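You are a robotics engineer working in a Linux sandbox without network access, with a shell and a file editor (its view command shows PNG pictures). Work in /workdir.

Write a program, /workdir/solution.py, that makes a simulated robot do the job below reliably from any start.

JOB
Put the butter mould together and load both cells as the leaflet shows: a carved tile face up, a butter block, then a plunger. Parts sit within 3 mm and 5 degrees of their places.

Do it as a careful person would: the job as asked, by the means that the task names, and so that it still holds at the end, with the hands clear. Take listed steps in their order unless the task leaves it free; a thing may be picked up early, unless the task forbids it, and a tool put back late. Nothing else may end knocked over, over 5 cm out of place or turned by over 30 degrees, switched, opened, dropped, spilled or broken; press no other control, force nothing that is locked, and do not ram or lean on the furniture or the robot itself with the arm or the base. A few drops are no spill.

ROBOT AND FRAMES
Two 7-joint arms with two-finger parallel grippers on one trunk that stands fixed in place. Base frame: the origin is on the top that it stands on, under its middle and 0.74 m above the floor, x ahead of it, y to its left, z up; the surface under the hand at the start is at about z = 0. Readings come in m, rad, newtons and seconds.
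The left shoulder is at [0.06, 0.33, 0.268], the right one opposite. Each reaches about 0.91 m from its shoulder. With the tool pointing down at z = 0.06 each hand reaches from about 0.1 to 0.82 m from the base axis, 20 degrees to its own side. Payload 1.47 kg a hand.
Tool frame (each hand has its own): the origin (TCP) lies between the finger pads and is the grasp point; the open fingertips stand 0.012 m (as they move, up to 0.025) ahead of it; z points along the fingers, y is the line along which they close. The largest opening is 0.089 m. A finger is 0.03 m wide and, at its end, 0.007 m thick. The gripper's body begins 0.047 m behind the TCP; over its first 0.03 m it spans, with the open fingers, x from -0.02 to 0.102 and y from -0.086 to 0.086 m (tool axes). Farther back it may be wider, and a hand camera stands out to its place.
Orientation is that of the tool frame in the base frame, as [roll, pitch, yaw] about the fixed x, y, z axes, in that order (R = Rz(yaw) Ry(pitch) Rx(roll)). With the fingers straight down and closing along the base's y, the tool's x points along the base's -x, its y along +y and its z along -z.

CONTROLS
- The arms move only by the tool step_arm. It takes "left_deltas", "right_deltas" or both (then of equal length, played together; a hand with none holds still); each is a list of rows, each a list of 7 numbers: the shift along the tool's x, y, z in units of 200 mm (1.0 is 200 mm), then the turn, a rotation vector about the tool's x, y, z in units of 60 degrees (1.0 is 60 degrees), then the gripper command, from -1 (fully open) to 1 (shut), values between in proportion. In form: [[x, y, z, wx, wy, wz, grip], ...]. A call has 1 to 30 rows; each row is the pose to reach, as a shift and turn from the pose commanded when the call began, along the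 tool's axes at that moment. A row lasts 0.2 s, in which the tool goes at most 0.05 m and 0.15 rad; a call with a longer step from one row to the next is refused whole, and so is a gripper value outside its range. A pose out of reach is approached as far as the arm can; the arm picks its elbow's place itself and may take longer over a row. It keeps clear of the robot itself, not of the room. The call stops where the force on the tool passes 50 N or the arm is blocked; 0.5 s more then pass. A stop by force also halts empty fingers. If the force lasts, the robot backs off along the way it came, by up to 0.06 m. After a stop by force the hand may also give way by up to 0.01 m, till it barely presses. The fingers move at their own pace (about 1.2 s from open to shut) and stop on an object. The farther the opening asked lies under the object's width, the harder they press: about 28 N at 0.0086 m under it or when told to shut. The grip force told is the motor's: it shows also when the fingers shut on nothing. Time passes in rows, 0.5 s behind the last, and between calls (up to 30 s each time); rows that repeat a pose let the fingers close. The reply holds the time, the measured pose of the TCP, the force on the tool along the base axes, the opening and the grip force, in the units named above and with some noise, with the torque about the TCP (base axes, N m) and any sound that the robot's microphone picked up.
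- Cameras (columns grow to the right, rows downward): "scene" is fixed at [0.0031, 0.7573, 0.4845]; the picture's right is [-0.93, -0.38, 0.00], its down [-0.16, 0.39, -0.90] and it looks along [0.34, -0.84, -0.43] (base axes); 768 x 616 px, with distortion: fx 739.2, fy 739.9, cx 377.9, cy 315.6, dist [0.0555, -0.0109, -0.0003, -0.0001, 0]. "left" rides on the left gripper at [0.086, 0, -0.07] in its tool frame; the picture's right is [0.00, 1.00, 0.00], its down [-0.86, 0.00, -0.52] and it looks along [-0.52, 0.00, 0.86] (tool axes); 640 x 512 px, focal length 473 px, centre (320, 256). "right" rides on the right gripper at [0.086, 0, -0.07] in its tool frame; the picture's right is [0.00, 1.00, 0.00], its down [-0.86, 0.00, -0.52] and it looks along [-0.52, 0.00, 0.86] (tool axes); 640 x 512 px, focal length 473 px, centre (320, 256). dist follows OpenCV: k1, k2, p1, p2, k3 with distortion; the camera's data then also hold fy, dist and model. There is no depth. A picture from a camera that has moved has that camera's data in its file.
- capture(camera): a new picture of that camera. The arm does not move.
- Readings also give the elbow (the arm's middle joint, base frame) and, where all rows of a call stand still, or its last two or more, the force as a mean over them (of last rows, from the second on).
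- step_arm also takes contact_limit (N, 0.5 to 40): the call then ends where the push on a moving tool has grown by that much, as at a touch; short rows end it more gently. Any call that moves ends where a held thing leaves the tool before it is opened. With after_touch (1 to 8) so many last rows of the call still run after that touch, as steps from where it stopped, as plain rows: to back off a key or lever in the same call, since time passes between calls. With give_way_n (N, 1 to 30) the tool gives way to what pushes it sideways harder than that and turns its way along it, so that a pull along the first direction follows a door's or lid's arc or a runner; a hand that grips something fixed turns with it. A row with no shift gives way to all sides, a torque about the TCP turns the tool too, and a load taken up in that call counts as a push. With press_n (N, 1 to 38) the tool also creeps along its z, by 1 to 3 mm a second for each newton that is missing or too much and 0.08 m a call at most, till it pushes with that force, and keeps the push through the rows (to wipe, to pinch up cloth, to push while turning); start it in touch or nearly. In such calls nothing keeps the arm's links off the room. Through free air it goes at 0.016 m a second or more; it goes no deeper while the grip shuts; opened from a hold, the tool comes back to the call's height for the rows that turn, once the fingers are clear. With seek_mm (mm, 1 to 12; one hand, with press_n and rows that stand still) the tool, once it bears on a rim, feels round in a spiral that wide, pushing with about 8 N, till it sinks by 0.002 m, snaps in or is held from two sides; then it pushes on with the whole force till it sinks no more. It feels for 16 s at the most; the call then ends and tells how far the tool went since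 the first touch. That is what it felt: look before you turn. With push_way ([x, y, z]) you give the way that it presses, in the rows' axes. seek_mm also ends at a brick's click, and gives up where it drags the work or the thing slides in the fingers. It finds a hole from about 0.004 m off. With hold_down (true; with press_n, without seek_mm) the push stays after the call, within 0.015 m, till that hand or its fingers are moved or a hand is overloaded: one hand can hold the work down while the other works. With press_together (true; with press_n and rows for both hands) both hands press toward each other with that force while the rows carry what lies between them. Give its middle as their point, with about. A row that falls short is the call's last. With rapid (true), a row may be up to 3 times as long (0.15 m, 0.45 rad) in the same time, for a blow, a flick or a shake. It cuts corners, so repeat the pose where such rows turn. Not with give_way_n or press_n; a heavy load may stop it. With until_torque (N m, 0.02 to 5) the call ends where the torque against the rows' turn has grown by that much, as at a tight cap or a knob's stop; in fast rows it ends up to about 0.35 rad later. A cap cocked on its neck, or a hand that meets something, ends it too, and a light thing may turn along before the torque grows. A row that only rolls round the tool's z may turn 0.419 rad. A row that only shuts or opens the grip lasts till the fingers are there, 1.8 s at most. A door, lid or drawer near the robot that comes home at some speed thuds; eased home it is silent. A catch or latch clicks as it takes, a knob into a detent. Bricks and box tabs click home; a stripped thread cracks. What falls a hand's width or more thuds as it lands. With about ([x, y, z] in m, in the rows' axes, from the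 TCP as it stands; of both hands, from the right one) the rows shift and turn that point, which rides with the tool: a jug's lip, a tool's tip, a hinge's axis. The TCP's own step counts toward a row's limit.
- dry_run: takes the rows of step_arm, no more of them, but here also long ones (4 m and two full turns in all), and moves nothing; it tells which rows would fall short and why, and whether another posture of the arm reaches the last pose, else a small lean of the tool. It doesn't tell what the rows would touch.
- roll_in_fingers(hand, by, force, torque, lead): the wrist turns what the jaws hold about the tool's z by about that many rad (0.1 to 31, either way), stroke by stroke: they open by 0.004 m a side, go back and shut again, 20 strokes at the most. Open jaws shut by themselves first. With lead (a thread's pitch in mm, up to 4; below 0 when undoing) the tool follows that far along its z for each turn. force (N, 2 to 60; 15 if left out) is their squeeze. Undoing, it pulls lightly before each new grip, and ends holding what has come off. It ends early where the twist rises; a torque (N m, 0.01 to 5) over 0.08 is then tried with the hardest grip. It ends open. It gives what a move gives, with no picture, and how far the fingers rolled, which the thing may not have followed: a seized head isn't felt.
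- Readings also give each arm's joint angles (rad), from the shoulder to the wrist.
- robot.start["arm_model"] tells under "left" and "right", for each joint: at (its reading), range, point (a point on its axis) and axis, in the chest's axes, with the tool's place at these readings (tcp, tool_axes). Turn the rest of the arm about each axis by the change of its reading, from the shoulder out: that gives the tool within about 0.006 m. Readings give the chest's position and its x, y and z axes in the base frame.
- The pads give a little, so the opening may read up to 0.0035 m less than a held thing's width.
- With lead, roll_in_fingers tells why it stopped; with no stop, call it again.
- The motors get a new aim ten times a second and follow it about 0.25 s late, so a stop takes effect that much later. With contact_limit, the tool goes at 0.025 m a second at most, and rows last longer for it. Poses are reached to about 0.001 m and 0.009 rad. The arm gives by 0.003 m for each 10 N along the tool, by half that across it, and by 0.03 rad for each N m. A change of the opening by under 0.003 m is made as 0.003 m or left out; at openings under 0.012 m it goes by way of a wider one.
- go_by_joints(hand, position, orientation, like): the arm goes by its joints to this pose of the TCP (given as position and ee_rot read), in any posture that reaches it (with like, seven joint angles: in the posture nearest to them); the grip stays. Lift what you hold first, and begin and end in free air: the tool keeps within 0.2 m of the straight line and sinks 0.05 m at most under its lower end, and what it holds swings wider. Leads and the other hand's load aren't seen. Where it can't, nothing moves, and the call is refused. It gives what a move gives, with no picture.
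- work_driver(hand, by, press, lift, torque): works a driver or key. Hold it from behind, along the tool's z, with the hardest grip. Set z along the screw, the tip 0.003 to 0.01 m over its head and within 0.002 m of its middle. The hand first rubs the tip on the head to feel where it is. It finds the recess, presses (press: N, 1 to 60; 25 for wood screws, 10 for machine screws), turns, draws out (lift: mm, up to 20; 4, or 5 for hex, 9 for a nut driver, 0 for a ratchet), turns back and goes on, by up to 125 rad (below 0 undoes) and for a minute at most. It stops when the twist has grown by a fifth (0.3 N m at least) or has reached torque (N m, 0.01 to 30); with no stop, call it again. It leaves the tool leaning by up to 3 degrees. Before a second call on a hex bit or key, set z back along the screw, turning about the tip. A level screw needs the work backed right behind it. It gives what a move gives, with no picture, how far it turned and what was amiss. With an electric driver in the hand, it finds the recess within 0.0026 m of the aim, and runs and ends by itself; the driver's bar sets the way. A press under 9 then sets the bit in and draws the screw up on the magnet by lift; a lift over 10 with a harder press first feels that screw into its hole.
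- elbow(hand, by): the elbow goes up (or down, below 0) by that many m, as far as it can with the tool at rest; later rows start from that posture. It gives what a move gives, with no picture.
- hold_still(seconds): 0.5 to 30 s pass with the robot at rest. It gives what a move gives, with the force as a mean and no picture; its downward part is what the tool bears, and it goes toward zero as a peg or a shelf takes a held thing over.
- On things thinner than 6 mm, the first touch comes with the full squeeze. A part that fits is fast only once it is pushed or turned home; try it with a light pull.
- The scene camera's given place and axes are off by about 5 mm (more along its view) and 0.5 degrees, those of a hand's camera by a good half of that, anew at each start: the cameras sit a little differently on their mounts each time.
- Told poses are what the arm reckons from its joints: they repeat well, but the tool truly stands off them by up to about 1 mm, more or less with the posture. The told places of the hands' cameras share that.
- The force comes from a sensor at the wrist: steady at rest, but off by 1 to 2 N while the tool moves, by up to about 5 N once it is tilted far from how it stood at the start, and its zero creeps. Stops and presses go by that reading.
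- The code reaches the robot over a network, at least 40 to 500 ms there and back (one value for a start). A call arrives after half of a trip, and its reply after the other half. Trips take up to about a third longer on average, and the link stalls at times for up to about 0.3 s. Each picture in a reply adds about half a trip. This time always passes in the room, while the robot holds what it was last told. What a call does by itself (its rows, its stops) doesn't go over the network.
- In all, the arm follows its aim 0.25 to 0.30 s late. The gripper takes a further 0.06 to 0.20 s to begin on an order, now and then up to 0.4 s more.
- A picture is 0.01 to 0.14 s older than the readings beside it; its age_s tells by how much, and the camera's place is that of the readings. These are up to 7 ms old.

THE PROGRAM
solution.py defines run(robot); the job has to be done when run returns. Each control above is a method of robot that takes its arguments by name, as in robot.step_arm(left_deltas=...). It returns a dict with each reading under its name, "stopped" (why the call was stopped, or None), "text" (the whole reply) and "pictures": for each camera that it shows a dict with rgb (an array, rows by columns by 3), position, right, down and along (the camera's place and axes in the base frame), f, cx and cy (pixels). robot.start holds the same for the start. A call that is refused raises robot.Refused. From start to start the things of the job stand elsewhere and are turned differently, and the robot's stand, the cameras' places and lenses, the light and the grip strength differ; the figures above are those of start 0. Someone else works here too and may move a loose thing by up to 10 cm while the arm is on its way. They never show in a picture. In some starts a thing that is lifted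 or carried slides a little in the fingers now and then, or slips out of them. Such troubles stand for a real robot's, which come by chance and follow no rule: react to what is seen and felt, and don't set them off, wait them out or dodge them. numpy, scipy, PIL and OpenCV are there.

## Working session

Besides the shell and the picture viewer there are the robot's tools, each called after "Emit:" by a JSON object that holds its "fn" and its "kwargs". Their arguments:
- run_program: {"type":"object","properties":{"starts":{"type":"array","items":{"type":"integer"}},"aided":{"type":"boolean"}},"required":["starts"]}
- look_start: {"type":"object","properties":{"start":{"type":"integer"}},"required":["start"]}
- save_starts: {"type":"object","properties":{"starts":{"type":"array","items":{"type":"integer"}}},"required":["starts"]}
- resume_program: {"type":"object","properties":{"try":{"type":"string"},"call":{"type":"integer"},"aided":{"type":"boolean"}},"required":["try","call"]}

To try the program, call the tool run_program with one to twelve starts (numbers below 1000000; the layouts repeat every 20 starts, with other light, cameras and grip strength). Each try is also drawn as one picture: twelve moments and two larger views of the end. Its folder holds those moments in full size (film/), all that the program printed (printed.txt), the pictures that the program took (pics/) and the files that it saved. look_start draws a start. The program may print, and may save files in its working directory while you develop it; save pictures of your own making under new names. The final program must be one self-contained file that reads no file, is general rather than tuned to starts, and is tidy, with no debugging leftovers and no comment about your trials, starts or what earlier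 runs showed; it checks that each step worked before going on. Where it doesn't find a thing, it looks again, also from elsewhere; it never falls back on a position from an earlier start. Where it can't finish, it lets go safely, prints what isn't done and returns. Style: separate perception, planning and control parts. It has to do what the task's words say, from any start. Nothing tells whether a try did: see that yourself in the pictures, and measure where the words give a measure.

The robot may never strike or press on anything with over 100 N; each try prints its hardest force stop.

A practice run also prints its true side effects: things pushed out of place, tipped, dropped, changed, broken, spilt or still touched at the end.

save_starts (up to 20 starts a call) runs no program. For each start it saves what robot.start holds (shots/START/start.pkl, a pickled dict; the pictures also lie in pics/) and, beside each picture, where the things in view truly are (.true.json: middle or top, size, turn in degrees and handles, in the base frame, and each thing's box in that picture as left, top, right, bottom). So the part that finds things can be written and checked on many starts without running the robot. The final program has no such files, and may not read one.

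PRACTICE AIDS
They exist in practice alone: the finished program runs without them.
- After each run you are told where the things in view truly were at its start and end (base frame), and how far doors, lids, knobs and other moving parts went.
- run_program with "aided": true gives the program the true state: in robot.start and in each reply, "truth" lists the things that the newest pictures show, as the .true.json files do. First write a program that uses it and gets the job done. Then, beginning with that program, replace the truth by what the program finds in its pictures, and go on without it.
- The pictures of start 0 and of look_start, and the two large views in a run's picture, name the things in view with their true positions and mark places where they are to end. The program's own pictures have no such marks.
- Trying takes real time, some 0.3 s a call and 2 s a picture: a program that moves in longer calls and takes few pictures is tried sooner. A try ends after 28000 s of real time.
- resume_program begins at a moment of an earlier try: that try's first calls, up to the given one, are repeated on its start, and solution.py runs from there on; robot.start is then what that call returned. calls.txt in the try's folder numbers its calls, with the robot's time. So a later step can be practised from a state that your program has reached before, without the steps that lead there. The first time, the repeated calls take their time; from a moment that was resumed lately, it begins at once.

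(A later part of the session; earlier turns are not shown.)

```bash
cd /workdir && cat src/10_geometry.py src/20_kit.py
```

```text
"""Assembles the butter mould in the leaflet's order and loads both of its cells.

Sections: geometry, the kit, perception, planning, control, the job.
Lengths are in mm, angles in rad, poses are 4 x 4 matrices in the base frame.
"""
import itertools

import cv2
import numpy as np
from scipy import ndimage
from scipy.spatial.transform import Rotation

rad = np.radians


# ------------------------------------------------------------------ geometry

def make_pose(position=(0, 0, 0), rotation=None):
    pose = np.eye(4)
    pose[:3, 3] = position
    if rotation is not None:
        pose[:3, :3] = rotation
    return pose


def shift(x=0.0, y=0.0, z=0.0):
    return make_pose((x, y, z))


def turn(x=0.0, y=0.0, z=0.0):
    return make_pose(rotation=Rotation.from_rotvec([x, y, z]).as_matrix())


def from_twist(twist):
    return shift(*twist[:3]) @ turn(*twist[3:])


def to_twist(pose):
    return np.r_[pose[:3, 3], Rotation.from_matrix(pose[:3, :3]).as_rotvec()]


def inverse(pose):
    return np.linalg.inv(pose)


def apply(pose, points):
    return points @ pose[:3, :3].T + pose[:3, 3]


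def wrap(angle, period=2 * np.pi):
    return (angle + period / 2) % period - period / 2


def yaw_of(pose):
    return np.arctan2(pose[1, 0], pose[0, 0])


def tilt_of(pose):
    return np.arccos(np.clip(pose[2, 2], -1, 1))


def box(x, y, z):
    """Low and high corner of a box; a single number stands for a span about zero."""
    spans = [sorted(s) if np.ndim(s) else (-s, s) for s in (x, y, z)]
    return np.array(spans, float).T


def rays_hit(origin, points, boxes, margin):
    """Tells for each point whether a box, grown by the margin, lies between it and the origin."""
    way = (origin - points)[:, None, :]
    way = np.where(np.abs(way) < 1e-9, 1e-9, way)
    a = (boxes[:, 0] - margin - points[:, None, :]) / way
    b = (boxes[:, 1] + margin - points[:, None, :]) / way
    enter, leave = np.minimum(a, b).max(2), np.maximum(a, b).min(2)
    return ((enter < leave) & (leave > 0) & (enter < 1)).any(1)


def outer_edges(boxes):
    """The convex edges of a union of boxes: both end points and the normals of both faces."""
    cuts = [np.unique(boxes[:, :, k]) for k in range(3)]
    middles = np.stack(np.meshgrid(*[(c[1:] + c[:-1]) / 2 for c in cuts], indexing="ij"), -1)
    inside = (middles[..., None, :] > boxes[:, 0]) & (middles[..., None, :] < boxes[:, 1])
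    filled = np.pad(inside.all(-1).any(-1), 1).astype(int)
    edges = []
    for k in range(3):
        i, j = [a for a in range(3) if a != k]
        cells = filled.transpose(i, j, k)
        around = {(-1, -1): cells[:-1, :-1], (1, -1): cells[1:, :-1],
                  (-1, 1): cells[:-1, 1:], (1, 1): cells[1:, 1:]}
        alone = sum(around.values()) == 1
        for (di, dj), solid in around.items():
            convex = solid * alone
            for a, b in zip(*np.nonzero(convex.any(2))):
                for run_ends in np.flatnonzero(np.diff(convex[a, b])).reshape(-1, 2):
                    ends = np.zeros((2, 3))
                    ends[:, i], ends[:, j], ends[:, k] = cuts[i][a], cuts[j][b], cuts[k][run_ends]
                    edges.append((*ends, -np.eye(3)[[i, j]] * [[di], [dj]]))
    return edges


def box_distance(points, boxes):
    """Signed distance from each point to the nearest of the boxes."""
    outside = np.maximum(boxes[:, 0] - points[:, None], points[:, None] - boxes[:, 1])
    return (np.linalg.norm(np.maximum(outside, 0), axis=2) + np.minimum(outside.max(2), 0)).min(1)


def fill_boxes(boxes, spacing):
    """A grid of points through each of the boxes, corners included."""
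    grids = []
    for low, high in boxes:
        lines = [np.linspace(a, b, int(np.ceil((b - a) / spacing)) + 1) for a, b in zip(low, high)]
        grids.append(np.stack(np.meshgrid(*lines), -1).reshape(-1, 3))
    return np.vstack(grids)


# ------------------------------------------------------------------- the kit

class Shape:
    """A part as boxes about the middle of its underside, with short pieces of its edges."""

    def __init__(self, name, boxes, symmetry, colour, rounding=0.5, knob=(), spacing=4.0):
        self.name, self.symmetry, self.colour = name, symmetry, np.array(colour)
        self.rounding = rounding
        self.boxes = np.array(list(boxes) + list(knob))
        self.low, self.high = self.boxes[:, 0].min(0), self.boxes[:, 1].max(0)
        self.centre = (self.low + self.high) / 2
        self.body = fill_boxes(self.boxes, 8.0)
        pieces = []
        for edge, (a, b, faces) in enumerate(outer_edges(np.array(boxes))):
            length = np.linalg.norm(b - a)
            way, usable = (b - a) / length, length - 2 * (0.3 + rounding)
            count = max(1, round(usable / spacing))
            pieces += [((a + b) / 2 + way * usable * ((k + 0.5) / count - 0.5), way * usable / count / 2, faces, edge)
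                       for k in range(count)]
        self.points, self.spans, self.faces, self.edge_of = map(np.array, zip(*pieces))
        self.inner = fill_boxes(np.array(boxes) + [[2.0], [-2.0]], 6.0)
        self.radius = np.linalg.norm(self.high - self.low) / 2

    def outline(self, eye, index):
        """Where rounded edge pieces show from the eye, and which of them lie between two faces in sight."""
        points, faces = self.points[index], self.faces[index]
        first, second = np.einsum("nfk,nk->fn", faces, eye - points)
        crease = (first > 0) & (second > 0)
        angle = np.where(crease, np.pi / 4, np.arctan2(np.abs(first), np.abs(second)))
        inward = np.c_[1 - np.cos(angle), 1 - np.sin(angle)]
        return points - self.rounding * np.einsum("nf,nfk->nk", inward, faces), crease

    def resting(self, rest, position, yaw):
        """The pose in which the part, turned to a rest, stands with its middle over the position."""
        turned = turn(z=yaw) @ rest @ shift(*-self.centre)
        return shift(*position) @ shift(z=-apply(turned, self.body)[:, 2].min()) @ turned


def mirrored(boxes, axis):
    boxes = np.array(boxes)
    other = boxes.copy()
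    other[:, :, axis] = -boxes[:, ::-1, axis]
    return [*boxes, *other]


BASE = Shape("base", [box(125, 70, (0, 20)), box(106, 27.5, (0, 26)), box(5.8, 27.5, (0, 30)),
                      *mirrored([box(125, (42.5, 70), (0, 30))], 1),
                      *mirrored([box((106, 125), 70, (0, 30)), box((60.2, 106), 27.5, (0, 30))], 0)],
             np.pi, (0.18, 0.28), rounding=0.0, spacing=5.0)
WALL = Shape("long wall", [box(105, (-7, 3), (0, 68)), box(78.2, (-7, 3), (0, 76)),
                           *mirrored([box((5.7, 60.3), 7, (0, 76)), box((71.7, 78.2), 7, (0, 76)),
                                      box((71.7, 105), 7, (0, 68)), box((96, 105), 7, (0, 76))], 0)],
             2 * np.pi, (0.17, 0.28), rounding=0.8)
BOARD = Shape("cross board", [box(31, 5, (0, 74))], np.pi, (0.39, 0.28), rounding=1.0)
YOKE = Shape("yoke", [box(53.5, 8, (20, 36)), *mirrored([box((43.2, 53.5), 8, (0, 36))], 0)],
             np.pi, (0.18, 0.02), rounding=1.0)
TILE = Shape("carved tile", [box(26, 26, (0, 16))], np.pi / 2, (0.37, 0.14), rounding=1.0)
BUTTER = Shape("butter block", [box(25, 25, (0, 40))], np.pi / 2, (0.12, 0.57), rounding=3.0)
PLUNGER = Shape("plunger", [box(26, 26, (0, 12))], np.pi / 2, (0.21, 0.28), rounding=1.0,
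                knob=[box(9, 9, (12, 35)), box(14, 14, (35, 52))])
KIT = {BASE: 1, TILE: 2, WALL: 2, BOARD: 3, YOKE: 2, BUTTER: 2, PLUNGER: 2}
TRAY_FLOOR = 4.0


class Thing:
    """One part of the kit: where it was last seen, how surely, and once seated its place in the base's frame."""

    def __init__(self, shape, pose, place=None, score=0.8):
        self.shape, self.pose, self.place, self.score = shape, pose, place, score

    @property
    def centre(self):
        return apply(self.pose, self.shape.centre)


FULL_OPENING = 88.7


def fingertip_reach(opening):
    """How far the fingertips stand ahead of the TCP; they swing on 55 mm links."""
    return np.sqrt(55.0 ** 2 - (opening / 2 - 8.9) ** 2) - 30.0


def finger_boxes(opening):
    tip, inner = fingertip_reach(opening), opening / 2
    return np.array(mirrored([box(15.5, (inner, inner + 7), (tip - 17, tip)),
                              box(15.5, (inner, inner + 12), (tip - 40, tip - 17)),
                              box(18, (inner, inner + 20), (tip - 55, tip - 40))], 1))
```

```bash
cd /workdir && cat src/30_perception.py
```

```text
# ---------------------------------------------------------------- perception

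def camera_pose(data):
    axes = np.array([data["right"], data["down"], data["along"]], float).T
    return make_pose(1000 * np.array(data["position"]), Rotation.from_matrix(axes).as_matrix())


def chroma(rgb):
    """Hue-like and saturation-like coordinates that do not change with brightness."""
    logs = np.log(rgb + 8.0)
    return np.stack([logs[..., 0] - logs[..., 1], logs[..., 1] - logs[..., 2]], -1)


class Camera:
    """A hand's camera: its place on the tool as told, and as calibrated."""

    def __init__(self, data, tool):
        self.told_mount = inverse(tool) @ camera_pose(data)
        self.mount = self.told_mount


class Picture:
    """One picture of a hand's camera, with the pose and opening of the hand that took it."""

    def __init__(self, data, camera, opening):
        self.camera, self.opening = camera, opening
        self.tool = camera_pose(data) @ inverse(camera.told_mount)
        self.focal = data["f"]
        self.centre = np.array([data["cx"], data["cy"]]) - 0.5
        self.image = cv2.GaussianBlur(np.asarray(data["rgb"], np.float32), (0, 0), 0.7)
        self.size = np.array(self.image.shape[1::-1])

    @property
    def pose(self):
        return self.tool @ self.camera.mount

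    def project(self, points):
        seen = apply(inverse(self.pose), points)
        return seen[..., :2] / np.maximum(seen[..., 2:], 1.0) * self.focal + self.centre

    def on_plane(self, pixels, height):
        rays = np.c_[(pixels - self.centre) / self.focal, np.ones(len(pixels))] @ self.pose[:3, :3].T
        eye = self.pose[:3, 3]
        return eye + rays * ((height - eye[2]) / np.minimum(rays[:, 2], -0.3))[:, None]

    def sample(self, pixels, image=None, interpolation=cv2.INTER_LINEAR):
        grid = np.ascontiguousarray(pixels, np.float32).reshape(len(pixels), -1, 2)
        values = cv2.remap(self.image if image is None else image, grid, None, interpolation,
                           borderMode=cv2.BORDER_REPLICATE)
        return values.reshape(*pixels.shape[:-1], -1)

    def shows(self, points, others=()):
        """Which points lie in the frame and are hidden neither by the fingers nor by the other things."""
        pixels = self.project(points)
        clear = ((pixels > 6) & (pixels < self.size - 7)).all(1)
        screens = [(self.tool, finger_boxes(self.opening), 1.0)]
        screens += [(other.pose, other.shape.boxes, 0.5) for other in others]
        for pose, boxes, margin in screens:
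            if clear.any():
                local = inverse(pose)
                clear[clear] = ~rays_hit(apply(local, self.pose[:3, 3]), apply(local, points[clear]), boxes, margin)
        return clear

    def visible_edges(self, shape, pose, others):
        """The edge pieces in sight, without those that stand on something, where shade blurs them."""
        points = apply(pose, shape.points)
        clear = self.shows(points, others)
        eye = apply(inverse(pose), self.pose[:3, 3])
        clear &= ~rays_hit(eye, shape.points, shape.boxes, -0.05)
        clear &= points[:, 2] > TRAY_FLOOR + 3
        return np.flatnonzero(clear)

    def find_edges(self, points, spans, reach, softness):
        """For each edge piece, the likeliest step in colour across it: offset, normal and contrast.

        Softness, at least 1, is the width in pixels over which a piece's step is spread.
        """
        pixels = self.project(points)
        along = self.project(points + spans) - pixels
        normals = along[:, ::-1] * [-1, 1] / (np.linalg.norm(along, axis=1, keepdims=True) + 1e-9)
        offsets = softness[:, None] * np.arange(-reach - 1, reach + 1.01, 0.5)
        across = offsets[:, :, None] + (softness[:, None, None] - 1) * np.array([0, 2, -3, 1, -2, 3, -1]) / 2.5
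        grid = (pixels[:, None, None] + normals[:, None, None] * across[..., None]
                + along[:, None, None] * np.linspace(-0.85, 0.85, 7)[:, None])
        profiles = self.sample(grid, interpolation=cv2.INTER_CUBIC).mean(2)
        steps = np.linalg.norm(profiles[:, 2:] - profiles[:, :-2], axis=2)
        before, here, after, offsets = steps[:, :-2], steps[:, 1:-1], steps[:, 2:], offsets[:, 2:-2]
        nearness = np.exp(-(offsets / (reach + softness[:, None] - 1)) ** 2)
        merit = (here > before) * (here >= after) * np.minimum(here, 20) * nearness * (nearness > 0.1)
        best = np.arange(len(points)), merit.argmax(1)
        before, here, after = before[best], here[best], after[best]
        finer = np.clip(0.25 * (before - after) / np.minimum(before - 2 * here + after, -1e-6), -0.25, 0.25)
        return offsets[best] + softness * finer, normals, here * (merit[best] > 0)

    def colour_of(self, shape, pose, others=()):
        """The median colour where the picture shows the thing, or None."""
        points = apply(pose, shape.inner)
        points = points[points[:, 2] > points[:, 2].max() - 1.5]
        points = points[self.shows(points, others)]
        return np.median(self.sample(self.project(points)), 0) if len(points) > 3 else None


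class Fit:
    """A fitted pose with the share of its edges in sight that the pictures bear out.

    In support each piece of edge counts alike; in outline_support short edges count for more.
    """

    def __init__(self, pose, support=0.0, outline_support=0.0, count=0):
        self.pose, self.support, self.outline_support, self.count = pose, support, outline_support, count


def fit_pose(pictures, shape, pose, others, frame, spread, reaches=(5, 3, 2, 2), prior=None, calibrate=False):
    """Fits a shape's edges to the pictures.

    The pose may leave the prior by about spread, a twist in the axes of frame.
    With calibrate, the mount of the pictures' camera is fitted along with it.
    """
    prior = pose if prior is None else prior
    camera, local = pictures[0].camera, inverse(frame)
    mount_spread = np.r_[[3.0] * 3, [rad(0.35)] * 3] if calibrate else np.full(6, 1e-9)
    stiffness = 1 / np.r_[spread, mount_spread] ** 2
    for reach in reaches:
        rows, offsets, contrasts, shares, blurs = [], [], [], [], []
        for picture in pictures:
            index = picture.visible_edges(shape, pose, others)
            if len(index) == 0:
                continue
            points, crease = shape.outline(apply(inverse(pose), picture.pose[:3, 3]), index)
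            points = apply(pose, points)
            seen = apply(inverse(picture.pose), points)
            scale = picture.focal / seen[:, 2]
            softness = np.clip(0.55 * shape.rounding * scale * crease, 1, 6)
            offset, normal, contrast = picture.find_edges(points, shape.spans[index] @ pose[:3, :3].T, reach, softness)
            pull = scale[:, None] * np.c_[normal, -(normal * seen[:, :2]).sum(1) / seen[:, 2]]
            turned = pull @ (local @ picture.pose)[:3, :3].T
            rows.append(np.c_[turned, np.cross(apply(local, points), turned), -pull, -np.cross(seen, pull)])
            shares.append(np.bincount(shape.edge_of[index])[shape.edge_of[index]])
            blurs.append(np.hypot(0.2, scale * (0.06 + shape.rounding * (0.07 + 0.2 * crease))))
            offsets.append(offset)
            contrasts.append(contrast)
        if sum(map(len, offsets)) < 6:
            return Fit(pose)
        rows, offsets, contrasts, shares, blurs = map(np.concatenate, (rows, offsets, contrasts, shares, blurs))
        weights = np.clip((contrasts - 2) / 10, 0, 1) / (0.16 + shares * blurs ** 2)
        tolerances = 0.5 + 2 * blurs
        away = np.r_[to_twist(local @ pose @ inverse(prior) @ frame), np.zeros(6)]
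        if calibrate:
            away[6:] = to_twist(inverse(camera.told_mount) @ camera.mount)
        step = np.zeros(12)
        for width in (reach, reach / 2, reach / 4, reach / 4):
            misses = (offsets - rows @ step) / np.maximum(width, 0.6 * tolerances)
            trust = weights / (1 + misses ** 2) ** 2
            step = np.linalg.solve(rows.T @ (rows * trust[:, None]) + np.diag(stiffness),
                                   rows.T @ (trust * offsets) - stiffness * away)
        pose = frame @ from_twist(step[:6]) @ local @ pose
        if calibrate:
            camera.mount = camera.mount @ from_twist(step[6:])
    agrees = (np.abs(offsets - rows @ step) < tolerances) * np.clip((contrasts - 2) / 5, 0, 1)
    return Fit(pose, float(agrees.mean()), float(np.average(agrees, weights=shares ** -0.7)), len(offsets))


def fit_resting(pictures, shape, pose, others, play=8.0, **options):
    """Fits a thing that stands on something level: it may have slid and turned, but hardly tilted."""
    spread = [play, play, 2.0, rad(0.05), rad(0.05), rad(play)]
    return fit_pose(pictures, shape, pose, others, shift(*apply(pose, shape.centre)), spread, **options)


def colour_match(shape, rgb):
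    return np.exp(-((chroma(rgb) - shape.colour) ** 2).sum(-1) / (2 * 0.11 ** 2))


def edge_field(image, faint):
    """Edge directions as doubled angles, so that light-to-dark and dark-to-light agree."""
    gx, gy = (cv2.Sobel(image, cv2.CV_32F, dx, 1 - dx, scale=0.125) for dx in (1, 0))
    xx, xy, yy = (gx * gx).sum(2), (gx * gy).sum(2), (gy * gy).sum(2)
    return np.dstack([xx - yy, 2 * xy]) / (xx + yy + faint ** 2)[..., None]


def sweep_plane(picture, shape, rest, floor, most, cell=1.5):
    """Poses at which the outline and colour of a resting shape's top face show in the picture."""
    model = shape.resting(rest, (0, 0, floor), 0.0)
    points, spans = apply(model, shape.points), shape.spans @ model[:3, :3].T
    height = points[np.abs(spans[:, 2]) < 1e-6, 2].max()
    top = (points[:, 2] > height - 1) & (np.abs(spans[:, 2]) < 1e-6)
    points, lengthwise = points[top, :2], np.abs(spans[top, 0]) > 1e-6
    every = max(1, len(points) // 45)
    points, lengthwise = points[::every], lengthwise[::every]
    face = apply(model, shape.inner)
    face = face[np.abs(face[:, 2] - height + 2) < 1.5, :2]
    face = face[np.linspace(0, len(face) - 1, 15).astype(int)]

    corners = picture.on_plane(np.array([[0, 0], [1, 0], [0, 1], [1, 1]]) * picture.size, height)[:, :2]
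    low = np.maximum(corners.min(0), picture.pose[:2, 3] - 380)
    high = np.minimum(corners.max(0), picture.pose[:2, 3] + 380)
    xs, ys = np.meshgrid(np.arange(low[0], high[0], cell), np.arange(low[1], high[1], cell))
    pixels = picture.project(np.dstack([xs, ys, np.full_like(xs, height)]))
    framed = ((pixels > 2) & (pixels < picture.size - 3)).all(2)
    plan = picture.sample(pixels)
    margin = int(shape.radius / cell) + 2
    field = cv2.GaussianBlur(edge_field(plan, 3.0), (0, 0), 0.8) * framed[..., None]
    field = np.pad(field, [(margin, margin), (margin, margin), (0, 0)])
    colour = np.pad(colour_match(shape, plan) * framed, margin).astype(np.float32)

    def gather(image, offsets, signs):
        total = np.zeros(xs.shape, np.float32)
        for (i, j), sign in zip(np.rint(offsets / cell).astype(int) + margin, signs):
            (np.add if sign else np.subtract)(total, image[j:j + xs.shape[0], i:i + xs.shape[1]], out=total)
        return total / len(offsets)

    best, best_yaw = np.zeros(xs.shape), np.zeros(xs.shape)
    period = shape.symmetry if rest[2, 2] > 0.99 else np.pi
    for yaw in np.arange(0, min(period, np.pi), min(4.0 / shape.radius, rad(5))):
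        spin = turn(z=yaw)[:2, :2].T
        across = field @ np.float32([np.cos(2 * yaw), np.sin(2 * yaw)])
        score = gather(across, points @ spin, ~lengthwise) * gather(colour, face @ spin, np.ones(len(face)))
        best_yaw[score > best] = yaw
        best = np.maximum(best, score)
    peaks = np.argwhere((best == ndimage.maximum_filter(best, 9)) & (best > 0.15))
    peaks = sorted(map(tuple, peaks), key=lambda p: -best[p])[:most]
    flips = (0, np.pi) if period > np.pi or rest[2, 2] < 0.99 else (0,)
    return [shape.resting(rest, (xs[p], ys[p], floor), best_yaw[p] + flip) for p in peaks for flip in flips]


def overlap(a, b):
    """How deep two things reach into each other."""
    if np.linalg.norm(a.centre - b.centre) > a.shape.radius + b.shape.radius:
        return 0.0
    return max(-box_distance(apply(inverse(two.pose) @ one.pose, one.shape.inner), two.shape.boxes).min()
               for one, two in ((a, b), (b, a)))


def likeness(picture, shape, fit, others):
    """How well a fit's edges and colour are borne out, from 0 to 1."""
    colour = picture.colour_of(shape, fit.pose, others)
    return fit.support * (0.8 if colour is None else colour_match(shape, colour) ** 0.25)


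def candidates(pictures, shape, known, count, rest=np.eye(4), floor=TRAY_FLOOR / 2):
    """Things of a shape that one camera's pictures may show apart from the known things."""
    found = []
    for picture in pictures:
        for pose in sweep_plane(picture, shape, rest, floor, 2 * count + 2):
            if any(overlap(Thing(shape, pose), other) > 1.5 for other in known):
                continue
            fit = fit_resting([picture], shape, pose, known, reaches=(7, 5, 3, 2))
            if fit.count < 0.2 * len(shape.points) or likeness(picture, shape, fit, known) < 0.5:
                continue
            fits = [fit if other is picture else fit_resting([other], shape, fit.pose, known, 2, reaches=(4, 2, 2))
                    for other in pictures]
            scores = [likeness(other, shape, each, known) for other, each in zip(pictures, fits)]
            found.append(Thing(shape, fit.pose, score=np.average(scores, weights=[each.count for each in fits])))
    return found


def likeliest(things, wanted):
    """The best borne out of the things, at most as many of each shape as wanted, no two in one spot."""
    chosen = []
    for thing in sorted(things, key=lambda thing: -thing.score):
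        room_for_more = sum(other.shape is thing.shape for other in chosen) < wanted[thing.shape]
        if thing.score > 0.68 and room_for_more and all(overlap(thing, other) <= 0 for other in chosen):
            chosen.append(thing)
    return chosen


def detect(pictures, wanted, known):
    found = []
    for camera in {picture.camera for picture in pictures}:
        own = [picture for picture in pictures if picture.camera is camera]
        for shape, count in wanted.items():
            found += candidates(own, shape, known, count) if count > 0 else []
    return likeliest(found, wanted)


def calibrate(pictures):
    """Finds a camera's true mount from pictures of the base; gives the base's pose, or None."""
    camera = pictures[0].camera
    camera.mount = camera.told_mount
    rows, places = [], []
    for picture in pictures:
        for thing in detect([picture], {BASE: 1}, []):
            rows.append(np.c_[np.eye(3)[:, :2], -picture.pose[:3, :3]])
            places.append(thing.pose[:3, 3])
            yaw = yaw_of(thing.pose)
    if len(rows) < 3:
        return None
    solution = np.linalg.lstsq(np.vstack(rows), np.concatenate(places), rcond=None)[0]
    camera.mount = camera.mount @ shift(*solution[2:])
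    pose = shift(*solution[:2]) @ turn(z=yaw)
    spread = [5, 5, 0.3, rad(0.03), rad(0.03), rad(3)]
    fit = fit_pose(pictures, BASE, pose, [], pose, spread, (6, 4, 3, 2, 2, 2), calibrate=True)
    print('calibrated', tw(inverse(camera.told_mount) @ camera.mount), round(fit.support, 2), fit.pose[:3, 3].round(1))  #DBG
    if fit.support < 0.85:
        camera.mount = camera.told_mount
        return None
    return fit.pose


def edge_scores(picture, shape, poses, blur):
    """A quick measure, for many poses close to the first, of how well a shape's edges lie on the picture's."""
    field = cv2.GaussianBlur(edge_field(picture.image, 3.0), (0, 0), blur)
    eye = apply(inverse(poses[0]), picture.pose[:3, 3])
    index = np.flatnonzero(~rays_hit(eye, shape.points, shape.boxes, -0.05))
    points, _ = shape.outline(eye, index)
    shared = np.bincount(shape.edge_of[index])[shape.edge_of[index]]
    scores = []
    for pose in poses:
        pixels = picture.project(apply(pose, points))
        along = (picture.project(apply(pose, points + shape.spans[index])) - pixels) @ [1, 1j]
        values = picture.sample(pixels, field) @ [1, 1j]
        weights = picture.shows(apply(pose, points)) / np.sqrt(shared)
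        scores.append(-(values * np.exp(-2j * np.angle(along))).real @ weights / (weights.sum() + 3))
    return np.array(scores)


def fit_held(picture, shape, in_hand, others):
    """Where a held part is in the tool's frame. The pads let it slide, mostly downward, and turn in their plane."""
    pose = picture.tool @ in_hand
    across = picture.tool[:3, 1]
    axes = np.c_[np.cross(across, -pose[:3, 2]), across, -pose[:3, 2]]
    pads = make_pose(apply(picture.tool, np.array([0, 0, fingertip_reach(picture.opening) - 8])),
                     Rotation.from_matrix(axes).as_matrix())
    roll, yaw = (rad(1), rad(4)) if shape is PLUNGER else (rad(0.15), rad(0.5))
    slides = np.array(list(itertools.product(np.arange(-10, 11, 2), np.arange(-4, 23, 2), np.arange(-18, 19, 3))))
    poses = [pads @ shift(x, 0, z) @ turn(y=rad(pitch)) @ inverse(pads) @ pose for x, z, pitch in slides]
    ranking = np.argsort(-edge_scores(picture, shape, [pose, *poses], 3.0)[1:])
    straight = [k for k in ranking if not slides[k, ::2].any()]
    tight, wide = [0.6, 0.7, 3, roll, rad(0.3), yaw], [4, 0.7, 4, roll, rad(4), yaw]
    starts = [(pose, tight), *[(poses[k], tight) for k in straight[:2]], *[(poses[k], wide) for k in ranking[:6]]]
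    fits = [fit_pose([picture], shape, start, others, pads, spread, (9, 6, 4, 3, 3)) for start, spread in starts]

    def merit(fit):
        slide = np.abs(to_twist(inverse(pads) @ fit.pose @ inverse(pose) @ pads))
        return fit.outline_support - min(0.25, 0.04 * slide[0] + 2.5 * slide[4]) - min(0.05, 0.02 * slide[2])

    best = max(fits, key=merit)
    for name, f in (('tight', max(fits[:3], key=merit)), ('wide ', max(fits[3:], key=merit))):  #DBG
        print('   held', name, tw(inverse(pads) @ f.pose @ inverse(pose) @ pads), round(f.support, 2), round(f.outline_support, 2), f.count, '*' * (f is best))  #DBG
    best.pose = inverse(picture.tool) @ best.pose
    return best


class Scene:
    """What is known of the kit: the base, the parts seated in it and the loose ones."""

    def __init__(self):
        self.base, self.seated, self.loose = None, [], []

    def things(self, *without):
        return [t for t in [self.base, *self.seated, *self.loose] if t is not None and t not in without]

    def unseated(self):
        return {shape: count - sum(t.shape is shape for t in self.seated)
                for shape, count in KIT.items() if shape is not BASE}

    def mould(self):
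        """The base or, once the walls hide much of it, base and frame as one shape; and the other seated parts."""
        frame = [thing for thing in self.seated if thing.shape in (WALL, BOARD, YOKE)]
        if len(frame) < 2:
            return BASE, self.seated
        boxes = [BASE.boxes] + [np.sort(apply(thing.place, thing.shape.boxes), axis=1).round(2) for thing in frame]
        return (Shape("mould", np.vstack(boxes), np.pi, BASE.colour, rounding=0.7, spacing=5.0),
                [thing for thing in self.seated if thing not in frame])

    def same_way_round(self, pose):
        """Of the base's two like ends, each keeps its name."""
        turned = self.base and abs(wrap(yaw_of(pose) - yaw_of(self.base.pose))) > np.pi / 2
        return pose @ turn(z=np.pi) if turned else pose

    def move_base(self, pose):
        """Moves the base with all that is in it."""
        change = self.same_way_round(pose) @ inverse(self.base.pose)
        for thing in [self.base, *self.seated]:
            thing.pose = change @ thing.pose

    def track_base(self, picture, extra=()):
        """Corrects the mould's pose by a picture; tells whether the picture shows it about there."""
        shape, contents = self.mould()
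        level = shift(*self.base.pose[:2, 3]) @ turn(z=yaw_of(self.base.pose))
        spread = [3, 3, 0.5, rad(0.03), rad(0.03), rad(2)]
        fit = fit_pose([picture], shape, level, [*contents, *extra], level, spread, (8, 5, 3, 2, 2))
        print('   base', tw(inverse(self.base.pose) @ fit.pose), round(fit.support, 2), fit.count)  #DBG
        if fit.support > 0.5:
            self.move_base(fit.pose)
        return fit.support > 0.5

    def track_walls(self, picture, extra=()):
        """Corrects where the seated walls stand within the play of their slots."""
        for wall in [t for t in self.seated if t.shape is WALL]:
            prior, spread = self.base.pose @ wall.place, [0.9, 0.4, 0.15, rad(0.4), rad(0.03), rad(0.2)]
            fit = fit_pose([picture], WALL, wall.pose, [*self.things(wall), *extra], prior, spread, (5, 3, 2, 2), prior)
            print('   wall', tw(inverse(prior) @ fit.pose), round(fit.support, 2), fit.count)  #DBG
            if fit.support > 0.5:
                wall.pose = fit.pose

    def find_base(self, pictures):
        """Looks for the mould all over the pictures, by its base and by its walls."""
        shape, contents = self.mould()
        fits = []
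        for picture in pictures:
            poses = sweep_plane(picture, BASE, np.eye(4), 0.0, 6)
            if shape is not BASE:
                place = next(thing.place for thing in self.seated if thing.shape is WALL)
                poses += [pose @ inverse(place) for pose in sweep_plane(picture, WALL, np.eye(4), place[2, 3], 4)]
            for pose in [*map(self.same_way_round, poses), *([self.base.pose] if self.base else [])]:
                hiding = [Thing(t.shape, pose @ inverse(self.base.pose) @ t.pose) for t in contents]
                fit = fit_resting([picture], shape, pose, hiding, reaches=(7, 5, 3, 2))
                if fit.count > 0.15 * len(BASE.points):
                    fits.append((likeness(picture, BASE, fit, hiding) if shape is BASE else fit.support, fit.pose))
        score, pose = max(fits, key=lambda entry: entry[0], default=(0, None))
        print('find base', np.sort([f[0] for f in fits])[::-1].round(2))  #DBG
        if score > 0.62:
            self.base = self.base or Thing(BASE, pose)
            self.move_base(pose)
        return score > 0.62

    def find_loose(self, pictures):
        """Renews the list of loose parts where the pictures reach."""
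        wanted = self.unseated()
        found = detect(pictures, wanted, [self.base, *self.seated])
        unseen = [thing for thing in self.loose
                  if not any(picture.shows(apply(thing.pose, thing.shape.inner)).mean() > 0.8 for picture in pictures)
                  and all(overlap(thing, other) <= 0 for other in found)]
        self.loose = likeliest(found + unseen, wanted)
        print('loose', [(t.shape.name[-4:], t.pose[:3, 3].round().astype(int).tolist(), round(float(t.score), 2)) for t in self.loose])  #DBG

    def fit_seated(self, picture, thing):
        """Fits a part at its place in the mould; gives None where the picture does not show it well."""
        spread = [2, 2, 2, rad(2), rad(2), rad(3)]
        fit = fit_pose([picture], thing.shape, thing.pose, self.things(thing), thing.pose, spread, (10, 7, 5, 3, 2))
        distance, angle = misplacement(thing.shape, fit.pose, self.base.pose @ thing.place)  #DBG
        print('   check', tw(inverse(thing.pose) @ fit.pose), round(fit.support, 2), fit.count, round(distance, 1), round(np.degrees(angle), 1))  #DBG
        return fit.pose if fit.support > 0.65 and fit.count > 12 else None
```

```bash
cd /workdir && cat src/40_planning.py src/50_control.py
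```

```text
# ------------------------------------------------------------------ planning

FINGERS_DOWN = turn(y=np.pi)
SHOULDER_HEIGHT, SHOULDER_RADIUS = 268.0, 90.0
WRIST_BEHIND, WRIST_ASIDE = 247.0, 76.0


def hand_pose(position, heading, lean=0.0):
    """The hand pointing down, its camera looking toward the heading, its fingers leaning that way."""
    return shift(*position) @ turn(z=heading) @ turn(y=-lean) @ FINGERS_DOWN


def heading_of(pose):
    return np.arctan2(-pose[0, 1], pose[1, 1])


def viewpoint(camera, target, distance, heading, slant):
    """The hand's pose from which its camera sees the target at that distance and slant."""
    along = camera.mount[:3, 2]
    hand = hand_pose((0, 0, 0), heading, slant - np.arctan2(-along[0], along[2]))
    return shift(*(np.asarray(target) - apply(hand @ camera.mount, np.array([0, 0, distance])))) @ hand


class Handling:
    """How a kind of part is gripped and fitted.

    side: the hand whose tray it comes on; depth: how far below its top the fingertips reach;
    width: its thickness there; gaps: air between part and open finger when picking and when letting go;
    entry, home: heights above its place at which it first meets the mould, and under which it is safely in;
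    play: room along x and y there; lowest: height of the TCP under which the fingers would meet the mould;
    press: how far under its place it is aimed; squeeze: by how much the opening asked lies under the width;
    setback: grip behind its middle, so that the camera sees both of its ends.
    """

    def __init__(self, side, depth, width, gaps, entry, home, play, lowest=0, press=4, squeeze=10, setback=0):
        self.side, self.depth, self.width, self.gaps = side, depth, width, gaps
        self.entry, self.home, self.play, self.lowest, self.press = entry, home, np.array(play), lowest, press
        self.squeeze, self.setback = squeeze, setback

    @property
    def pick_opening(self):
        return self.width + 2 * self.gaps[0]


HANDLING = {
    TILE: Handling("right", depth=12, width=52, gaps=(5.5, 5), entry=4, home=2, play=(1.2, 1.5)),
    WALL: Handling("left", depth=27, width=14, gaps=(8, 6), entry=10, home=4, play=(1.0, 0.5)),
    BOARD: Handling("left", depth=21, width=10, gaps=(9, 6), entry=66, home=4, play=(1.0, 0.7), setback=4),
    YOKE: Handling("left", depth=11, width=16, gaps=(8, 0.7), entry=28, home=5.8, play=(1.2, 0.8), lowest=122),
    BUTTER: Handling("right", depth=14, width=50, gaps=(5.5, 4), entry=62, home=42, play=(1.0, 1.0), lowest=122,
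                     squeeze=4.2),
    PLUNGER: Handling("right", depth=21, width=28, gaps=(8, 6), entry=22, home=4, play=(1.5, 1.5), press=0),
}
NUDGES = [(0, 0), (0, 0), (1, 0), (0, 0.9), (-1, 0), (0, -0.9), (0, 0), (1.8, 0), (0, 1.6), (-1.8, 0), (0, -1.6)]


def leaflet_steps():
    """The leaflet's steps in order: each kind of part with its places in the frame of the mould's base."""
    across = turn(z=np.pi / 2)
    return [(TILE, [shift(x, 0, 26) for x in (-33, 33)]),
            (WALL, [shift(0, -35, 20), shift(0, 35, 20) @ turn(z=np.pi)]),
            (BOARD, [shift(x, 0, 30) @ across for x in (0, -66, 66)]),
            (YOKE, [shift(x, 0, 68) @ across for x in (-87.1, 87.1)]),
            (BUTTER, [shift(x, 0, 42) for x in (-33, 33)]),
            (PLUNGER, [shift(x, 0, 82) for x in (-33, 33)])]


def hand_points(opening):
    body = [box((-20, 102), 86, (-77, -47)), box((-40, 125), 60, (-130, -77))]
    return np.vstack([fill_boxes(finger_boxes(opening), 6.0), fill_boxes(body, 14.0)])


def clearance(points, things):
    """The least distance of the points from the table and from the things."""
    near = [t for t in things if np.linalg.norm(points[::20] - t.centre, axis=1).min() < t.shape.radius + 40]
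    return min([points[:, 2].min()] + [box_distance(apply(inverse(t.pose), points), t.shape.boxes).min() for t in near])


def top_of(thing):
    return apply(thing.pose, thing.shape.body)[:, 2].max()


def strain(arm, hand):
    """How awkward a pose is: the last joint near a stop, or the elbow nearly folded or stretched."""
    wrist = arm.wrist_for(hand)
    way = apply(hand, np.array([0, 0, -WRIST_BEHIND])) - [*arm.shoulder, SHOULDER_HEIGHT]
    along = way @ hand[:3, 2]
    span = np.hypot(along, np.sqrt(way @ way - along ** 2) - WRIST_ASIDE)
    return (4 * max(0, rad(35) - wrist) + 0.3 * abs(wrist - rad(130)) + 3 * max(0, wrist - rad(290))
            + max(0, 166 - span) / 6 + max(0, span - 590) / 8)


def grasp_in_part(shape, quarter_turns, lean=0.0):
    """The hand's pose in the part's frame; a leaning hand grips less deep, as a corner of its fingers leads."""
    handling = HANDLING[shape]
    fingertips = shift(z=shape.high[2] - handling.depth + 11 * abs(np.sin(lean))) @ turn(z=quarter_turns * np.pi / 2)
    return fingertips @ hand_pose((handling.setback, 0, 0), 0, lean) @ shift(z=-fingertip_reach(handling.width))


def seatings(shape, place, in_hand):
    """The poses that equal a place by the part's symmetry and leave the fingers closing along its y."""
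    poses = [place @ turn(z=angle) for angle in np.arange(0, 2 * np.pi - 0.1, shape.symmetry)]
    return [pose for pose in poses if abs((inverse(place) @ pose @ inverse(in_hand))[1, 1]) > 0.7]


def choose_grasp(arms, thing, place, others):
    """The arm, and its grasp in the part's frame, with room for the hand and an easy reach at both ends."""
    shape, handling = thing.shape, HANDLING[thing.shape]
    open_hand = hand_points(handling.pick_opening)
    turns = range(0, 4, 1 if shape.symmetry < np.pi else 2)
    options = []
    for arm, quarter_turns, lean in itertools.product(arms, turns, rad([0, 6, 12, 18, 24, -6, -12, -18])):
        grasp = grasp_in_part(shape, quarter_turns, lean)
        hand = thing.pose @ grasp
        points = apply(hand, open_hand)
        cost = strain(arm, hand) + 4 * abs(lean) + 12 * (arm.side != handling.side)
        cost += min(strain(arm, pose @ grasp) for pose in seatings(shape, place, inverse(grasp)))
        cost += max(0, SHOULDER_RADIUS - np.linalg.norm(points[:, :2] - arm.shoulder, axis=1).min()) / 5
        cost += 8 * sum(abs(hand[:3, 1] @ tried[:3, 1]) > 0.9 and np.linalg.norm(hand[:2, 3] - tried[:2, 3]) < 20
                        for tried in arm.touched)
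        cost += 4 * sum(np.linalg.norm(to_twist(inverse(tried) @ hand) / [20, 20, 20, 0.1, 0.1, 0.1]) < 1.4
                        for tried in arm.unreached)
        if cost < 30:
            cost += 1.5 * max(0, 4 - clearance(points, others))
        options.append((cost, arm, grasp))
    DBG.cost = min(option[0] for option in options)  #DBG
    return min(options, key=lambda option: option[0])[1:]


def seat_for(scene, shape, place):
    """Where a part has to go: boards and yokes follow the walls, which have play in their slots."""
    if shape not in (BOARD, YOKE):
        return scene.base.pose @ place
    walls = [inverse(scene.base.pose) @ t.pose for t in scene.seated if t.shape is WALL]
    low, high = sorted((apply(wall, np.array([place[0, 3] * np.sign(wall[0, 0]), 0, 76])) for wall in walls),
                       key=lambda end: end[1])
    middle, way = (low + high) / 2, high - low
    return scene.base.pose @ shift(middle[0], middle[1], place[2, 3]) @ turn(z=np.arctan2(way[1], way[0]))


def is_placed(shape, pose, place):
    distance, angle = misplacement(shape, pose, place)
    return distance < 3.0 and angle < rad(5)


def misplacement(shape, pose, place):
    """Distance of a part's middle from its place, and its least turn against it."""
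    errors = [inverse(place @ turn(z=angle)) @ pose for angle in np.arange(0, 2 * np.pi - 0.1, shape.symmetry)]
    return (np.linalg.norm(apply(pose, shape.centre) - apply(place, shape.centre)),
            min(np.linalg.norm(to_twist(error)[3:]) for error in errors))


# ------------------------------------------------------------------- control

class Arm:
    """Moves one hand. Rows count from the commanded pose, so an estimate of that is kept."""

    STEP, SWING, ROWS = 40.0, 0.13, 30

    def __init__(self, robot, side):
        self.robot, self.side = robot, side
        self.sign = 1 if side == "left" else -1
        self.shoulder = np.array([60.0, 330.0 * self.sign])
        self.reading = robot.start
        self.aim, self.aim_weight = self.pose, 1
        self.opening_asked = FULL_OPENING
        self.camera = Camera(robot.start["pictures"][side], self.pose)
        self.touched, self.unreached = [], []

    @property
    def pose(self):
        rotation = Rotation.from_euler("xyz", self.reading[self.side + "_ee_rot"]).as_matrix()
        return make_pose(1000 * np.array(self.reading[self.side + "_position"]), rotation)

    @property
    def opening(self):
        return 1000 * self.reading[self.side + "_grip_width"]

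    @property
    def force(self):
        return np.array(self.reading[self.side + "_contact_force"])

    @property
    def gripping(self):
        return self.reading[self.side + "_gripper_force"] > 1.2 and self.opening > self.opening_asked + 0.2

    def azimuth(self, position):
        way = np.asarray(position)[:2] - self.shoulder
        return np.arctan2(way[1], way[0])

    def wrist_for(self, pose):
        """Turn of the wrist that a pose needs: 0 to 2 pi between the last joint's two stops."""
        return (self.sign * (heading_of(pose) - self.azimuth(pose[:3, 3])) + rad(15)) % (2 * np.pi) - rad(15)

    def wrist_now(self):
        joint = self.reading[self.side + "_joint angles"][6] + np.pi
        return joint + wrap(self.wrist_for(self.pose) - joint)

    def call(self, control, **arguments):
        """Calls one of the robot's controls; tells whether it ran to its end."""
        try:
            self.reading = control(**arguments)
        except self.robot.Refused as refusal:
            print("Refused:", refusal)
            return False
        if self.reading["stopped"]: print('   stopped:', self.reading["stopped"][:95], self.pose[:3, 3].round(1), self.force, round(self.opening, 1))  #DBG
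        return not self.reading["stopped"]

    def lose_aim(self):
        self.aim, self.aim_weight = self.pose, 0

    def play(self, poses, **options):
        """Goes through the poses, one a row; tells whether it came to their end."""
        grip = float(np.clip(1 - 2 * self.opening_asked / FULL_OPENING, -1, 1))
        for first in range(0, len(poses), self.ROWS):
            chunk = poses[first:first + self.ROWS]
            twists = [to_twist(inverse(self.aim) @ pose) for pose in chunk]
            rows = [[*(t[:3] / 200).tolist(), *(t[3:] / rad(60)).tolist(), grip] for t in twists]
            if not self.call(self.robot.step_arm, **{self.side + "_deltas": rows}, **options):
                self.lose_aim()
                return False
            self.aim = chunk[-1]
        return True

    def line(self, goal, step=None, wrist=None):
        """Poses along the straight way to the goal; the wrist keeps between its stops."""
        start = self.aim
        swing = wrap(heading_of(goal) - heading_of(start))
        if wrist is not None:
            rough = (self.sign * (wrist - self.wrist_now())
                     + self.azimuth(goal[:3, 3]) - self.azimuth(start[:3, 3]))
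            swing = rough + wrap(swing - rough)
        lean = Rotation.from_matrix((inverse(turn(z=swing) @ start) @ goal)[:3, :3]).as_rotvec()
        way = goal[:3, 3] - start[:3, 3]
        count = int(max(np.linalg.norm(way) / (step or self.STEP),
                        (abs(swing) + np.linalg.norm(lean)) / self.SWING)) + 1
        return [make_pose(start[:3, 3] + s * way, (turn(z=s * swing) @ start @ turn(*(s * lean)))[:3, :3])
                for s in np.arange(1, count + 1) / count]

    def move(self, goal, step=None, wrist=None):
        """A move through free air; tells whether the goal was reached."""
        for _ in range(2):
            poses = self.line(goal, step, wrist)
            for first in range(0, len(poses), 18):
                last = [goal] if first + 18 >= len(poses) else []
                if not self.play(poses[first:first + 18] + last):
                    return False
            miss = to_twist(inverse(self.aim) @ self.pose)
            if np.linalg.norm(miss[:3]) < 3 and np.linalg.norm(miss[3:]) < rad(1.5):
                self.aim_weight = min(self.aim_weight + 1, 6)
                self.aim = self.aim @ from_twist(miss / self.aim_weight)
                return True
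            print('short', self.side, goal[:3, 3].round(), miss.round(2), self.reading[self.side + "_joint angles"])  #DBG
            self.lose_aim()
        return False

    def travel(self, goal):
        return self.move(goal, wrist=self.wrist_for(goal))

    def rise_to(self, height, step=None):
        return self.aim[2, 3] >= height or self.move(shift(z=height - self.aim[2, 3]) @ self.aim, step)

    def feel(self, goal, step, limit):
        """Goes straight toward the goal in short rows; tells whether it met something."""
        return not self.play(self.line(goal, step), contact_limit=limit)

    def is_at(self, goal):
        if np.linalg.norm(self.pose[:3, 3] - goal[:3, 3]) < 3:
            return True
        self.lose_aim()
        return False

    def weigh(self):
        """Force and torque on the tool at rest."""
        self.play([self.aim] * 3)
        return self.force, np.array(self.reading[self.side + "_moment"])

    def untwist(self):
        """Brings an arm whose shoulder has wound itself up back to a plain posture."""
        joints = self.reading[self.side + "_joint angles"]
        if max(abs(joints[0]), abs(joints[2])) > 2.2 and self.rise_to(280):
            print('Untwist', joints)  #DBG
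            ready = hand_pose((380, 250 * self.sign, 300), rad(110) * self.sign)
            self.call(self.robot.go_by_joints, hand=self.side, position=(ready[:3, 3] / 1000).tolist(),
                      orientation=Rotation.from_matrix(ready[:3, :3]).as_euler("xyz").tolist(),
                      like=[0.2, 0, 0, 2.1, 0, 1, -1])
            self.lose_aim()

    def settle(self, goal, misfit):
        """Comes at the goal anew until the misfit is under 1, as each approach ends a little differently."""
        self.move(goal)
        for attempt in range(14):
            if misfit(self.pose) < 1 + 0.06 * attempt:
                break
            way = 2.4 * attempt
            aside = shift(2 * np.cos(way), 2 * np.sin(way), 2) @ goal @ turn(z=rad(1.1) * np.cos(1.7 * way))
            self.play([aside])
            self.move(goal)
        print('   settled', attempt, round(misfit(self.pose), 2))  #DBG

    def set_opening(self, opening):
        self.opening_asked = opening
        self.play([self.aim] * 2)

    def picture(self):
        data = self.robot.capture(camera=self.side)
        DBG.picture(self, data)  #DBG
        return Picture(data["pictures"][self.side], self.camera, self.opening)
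```

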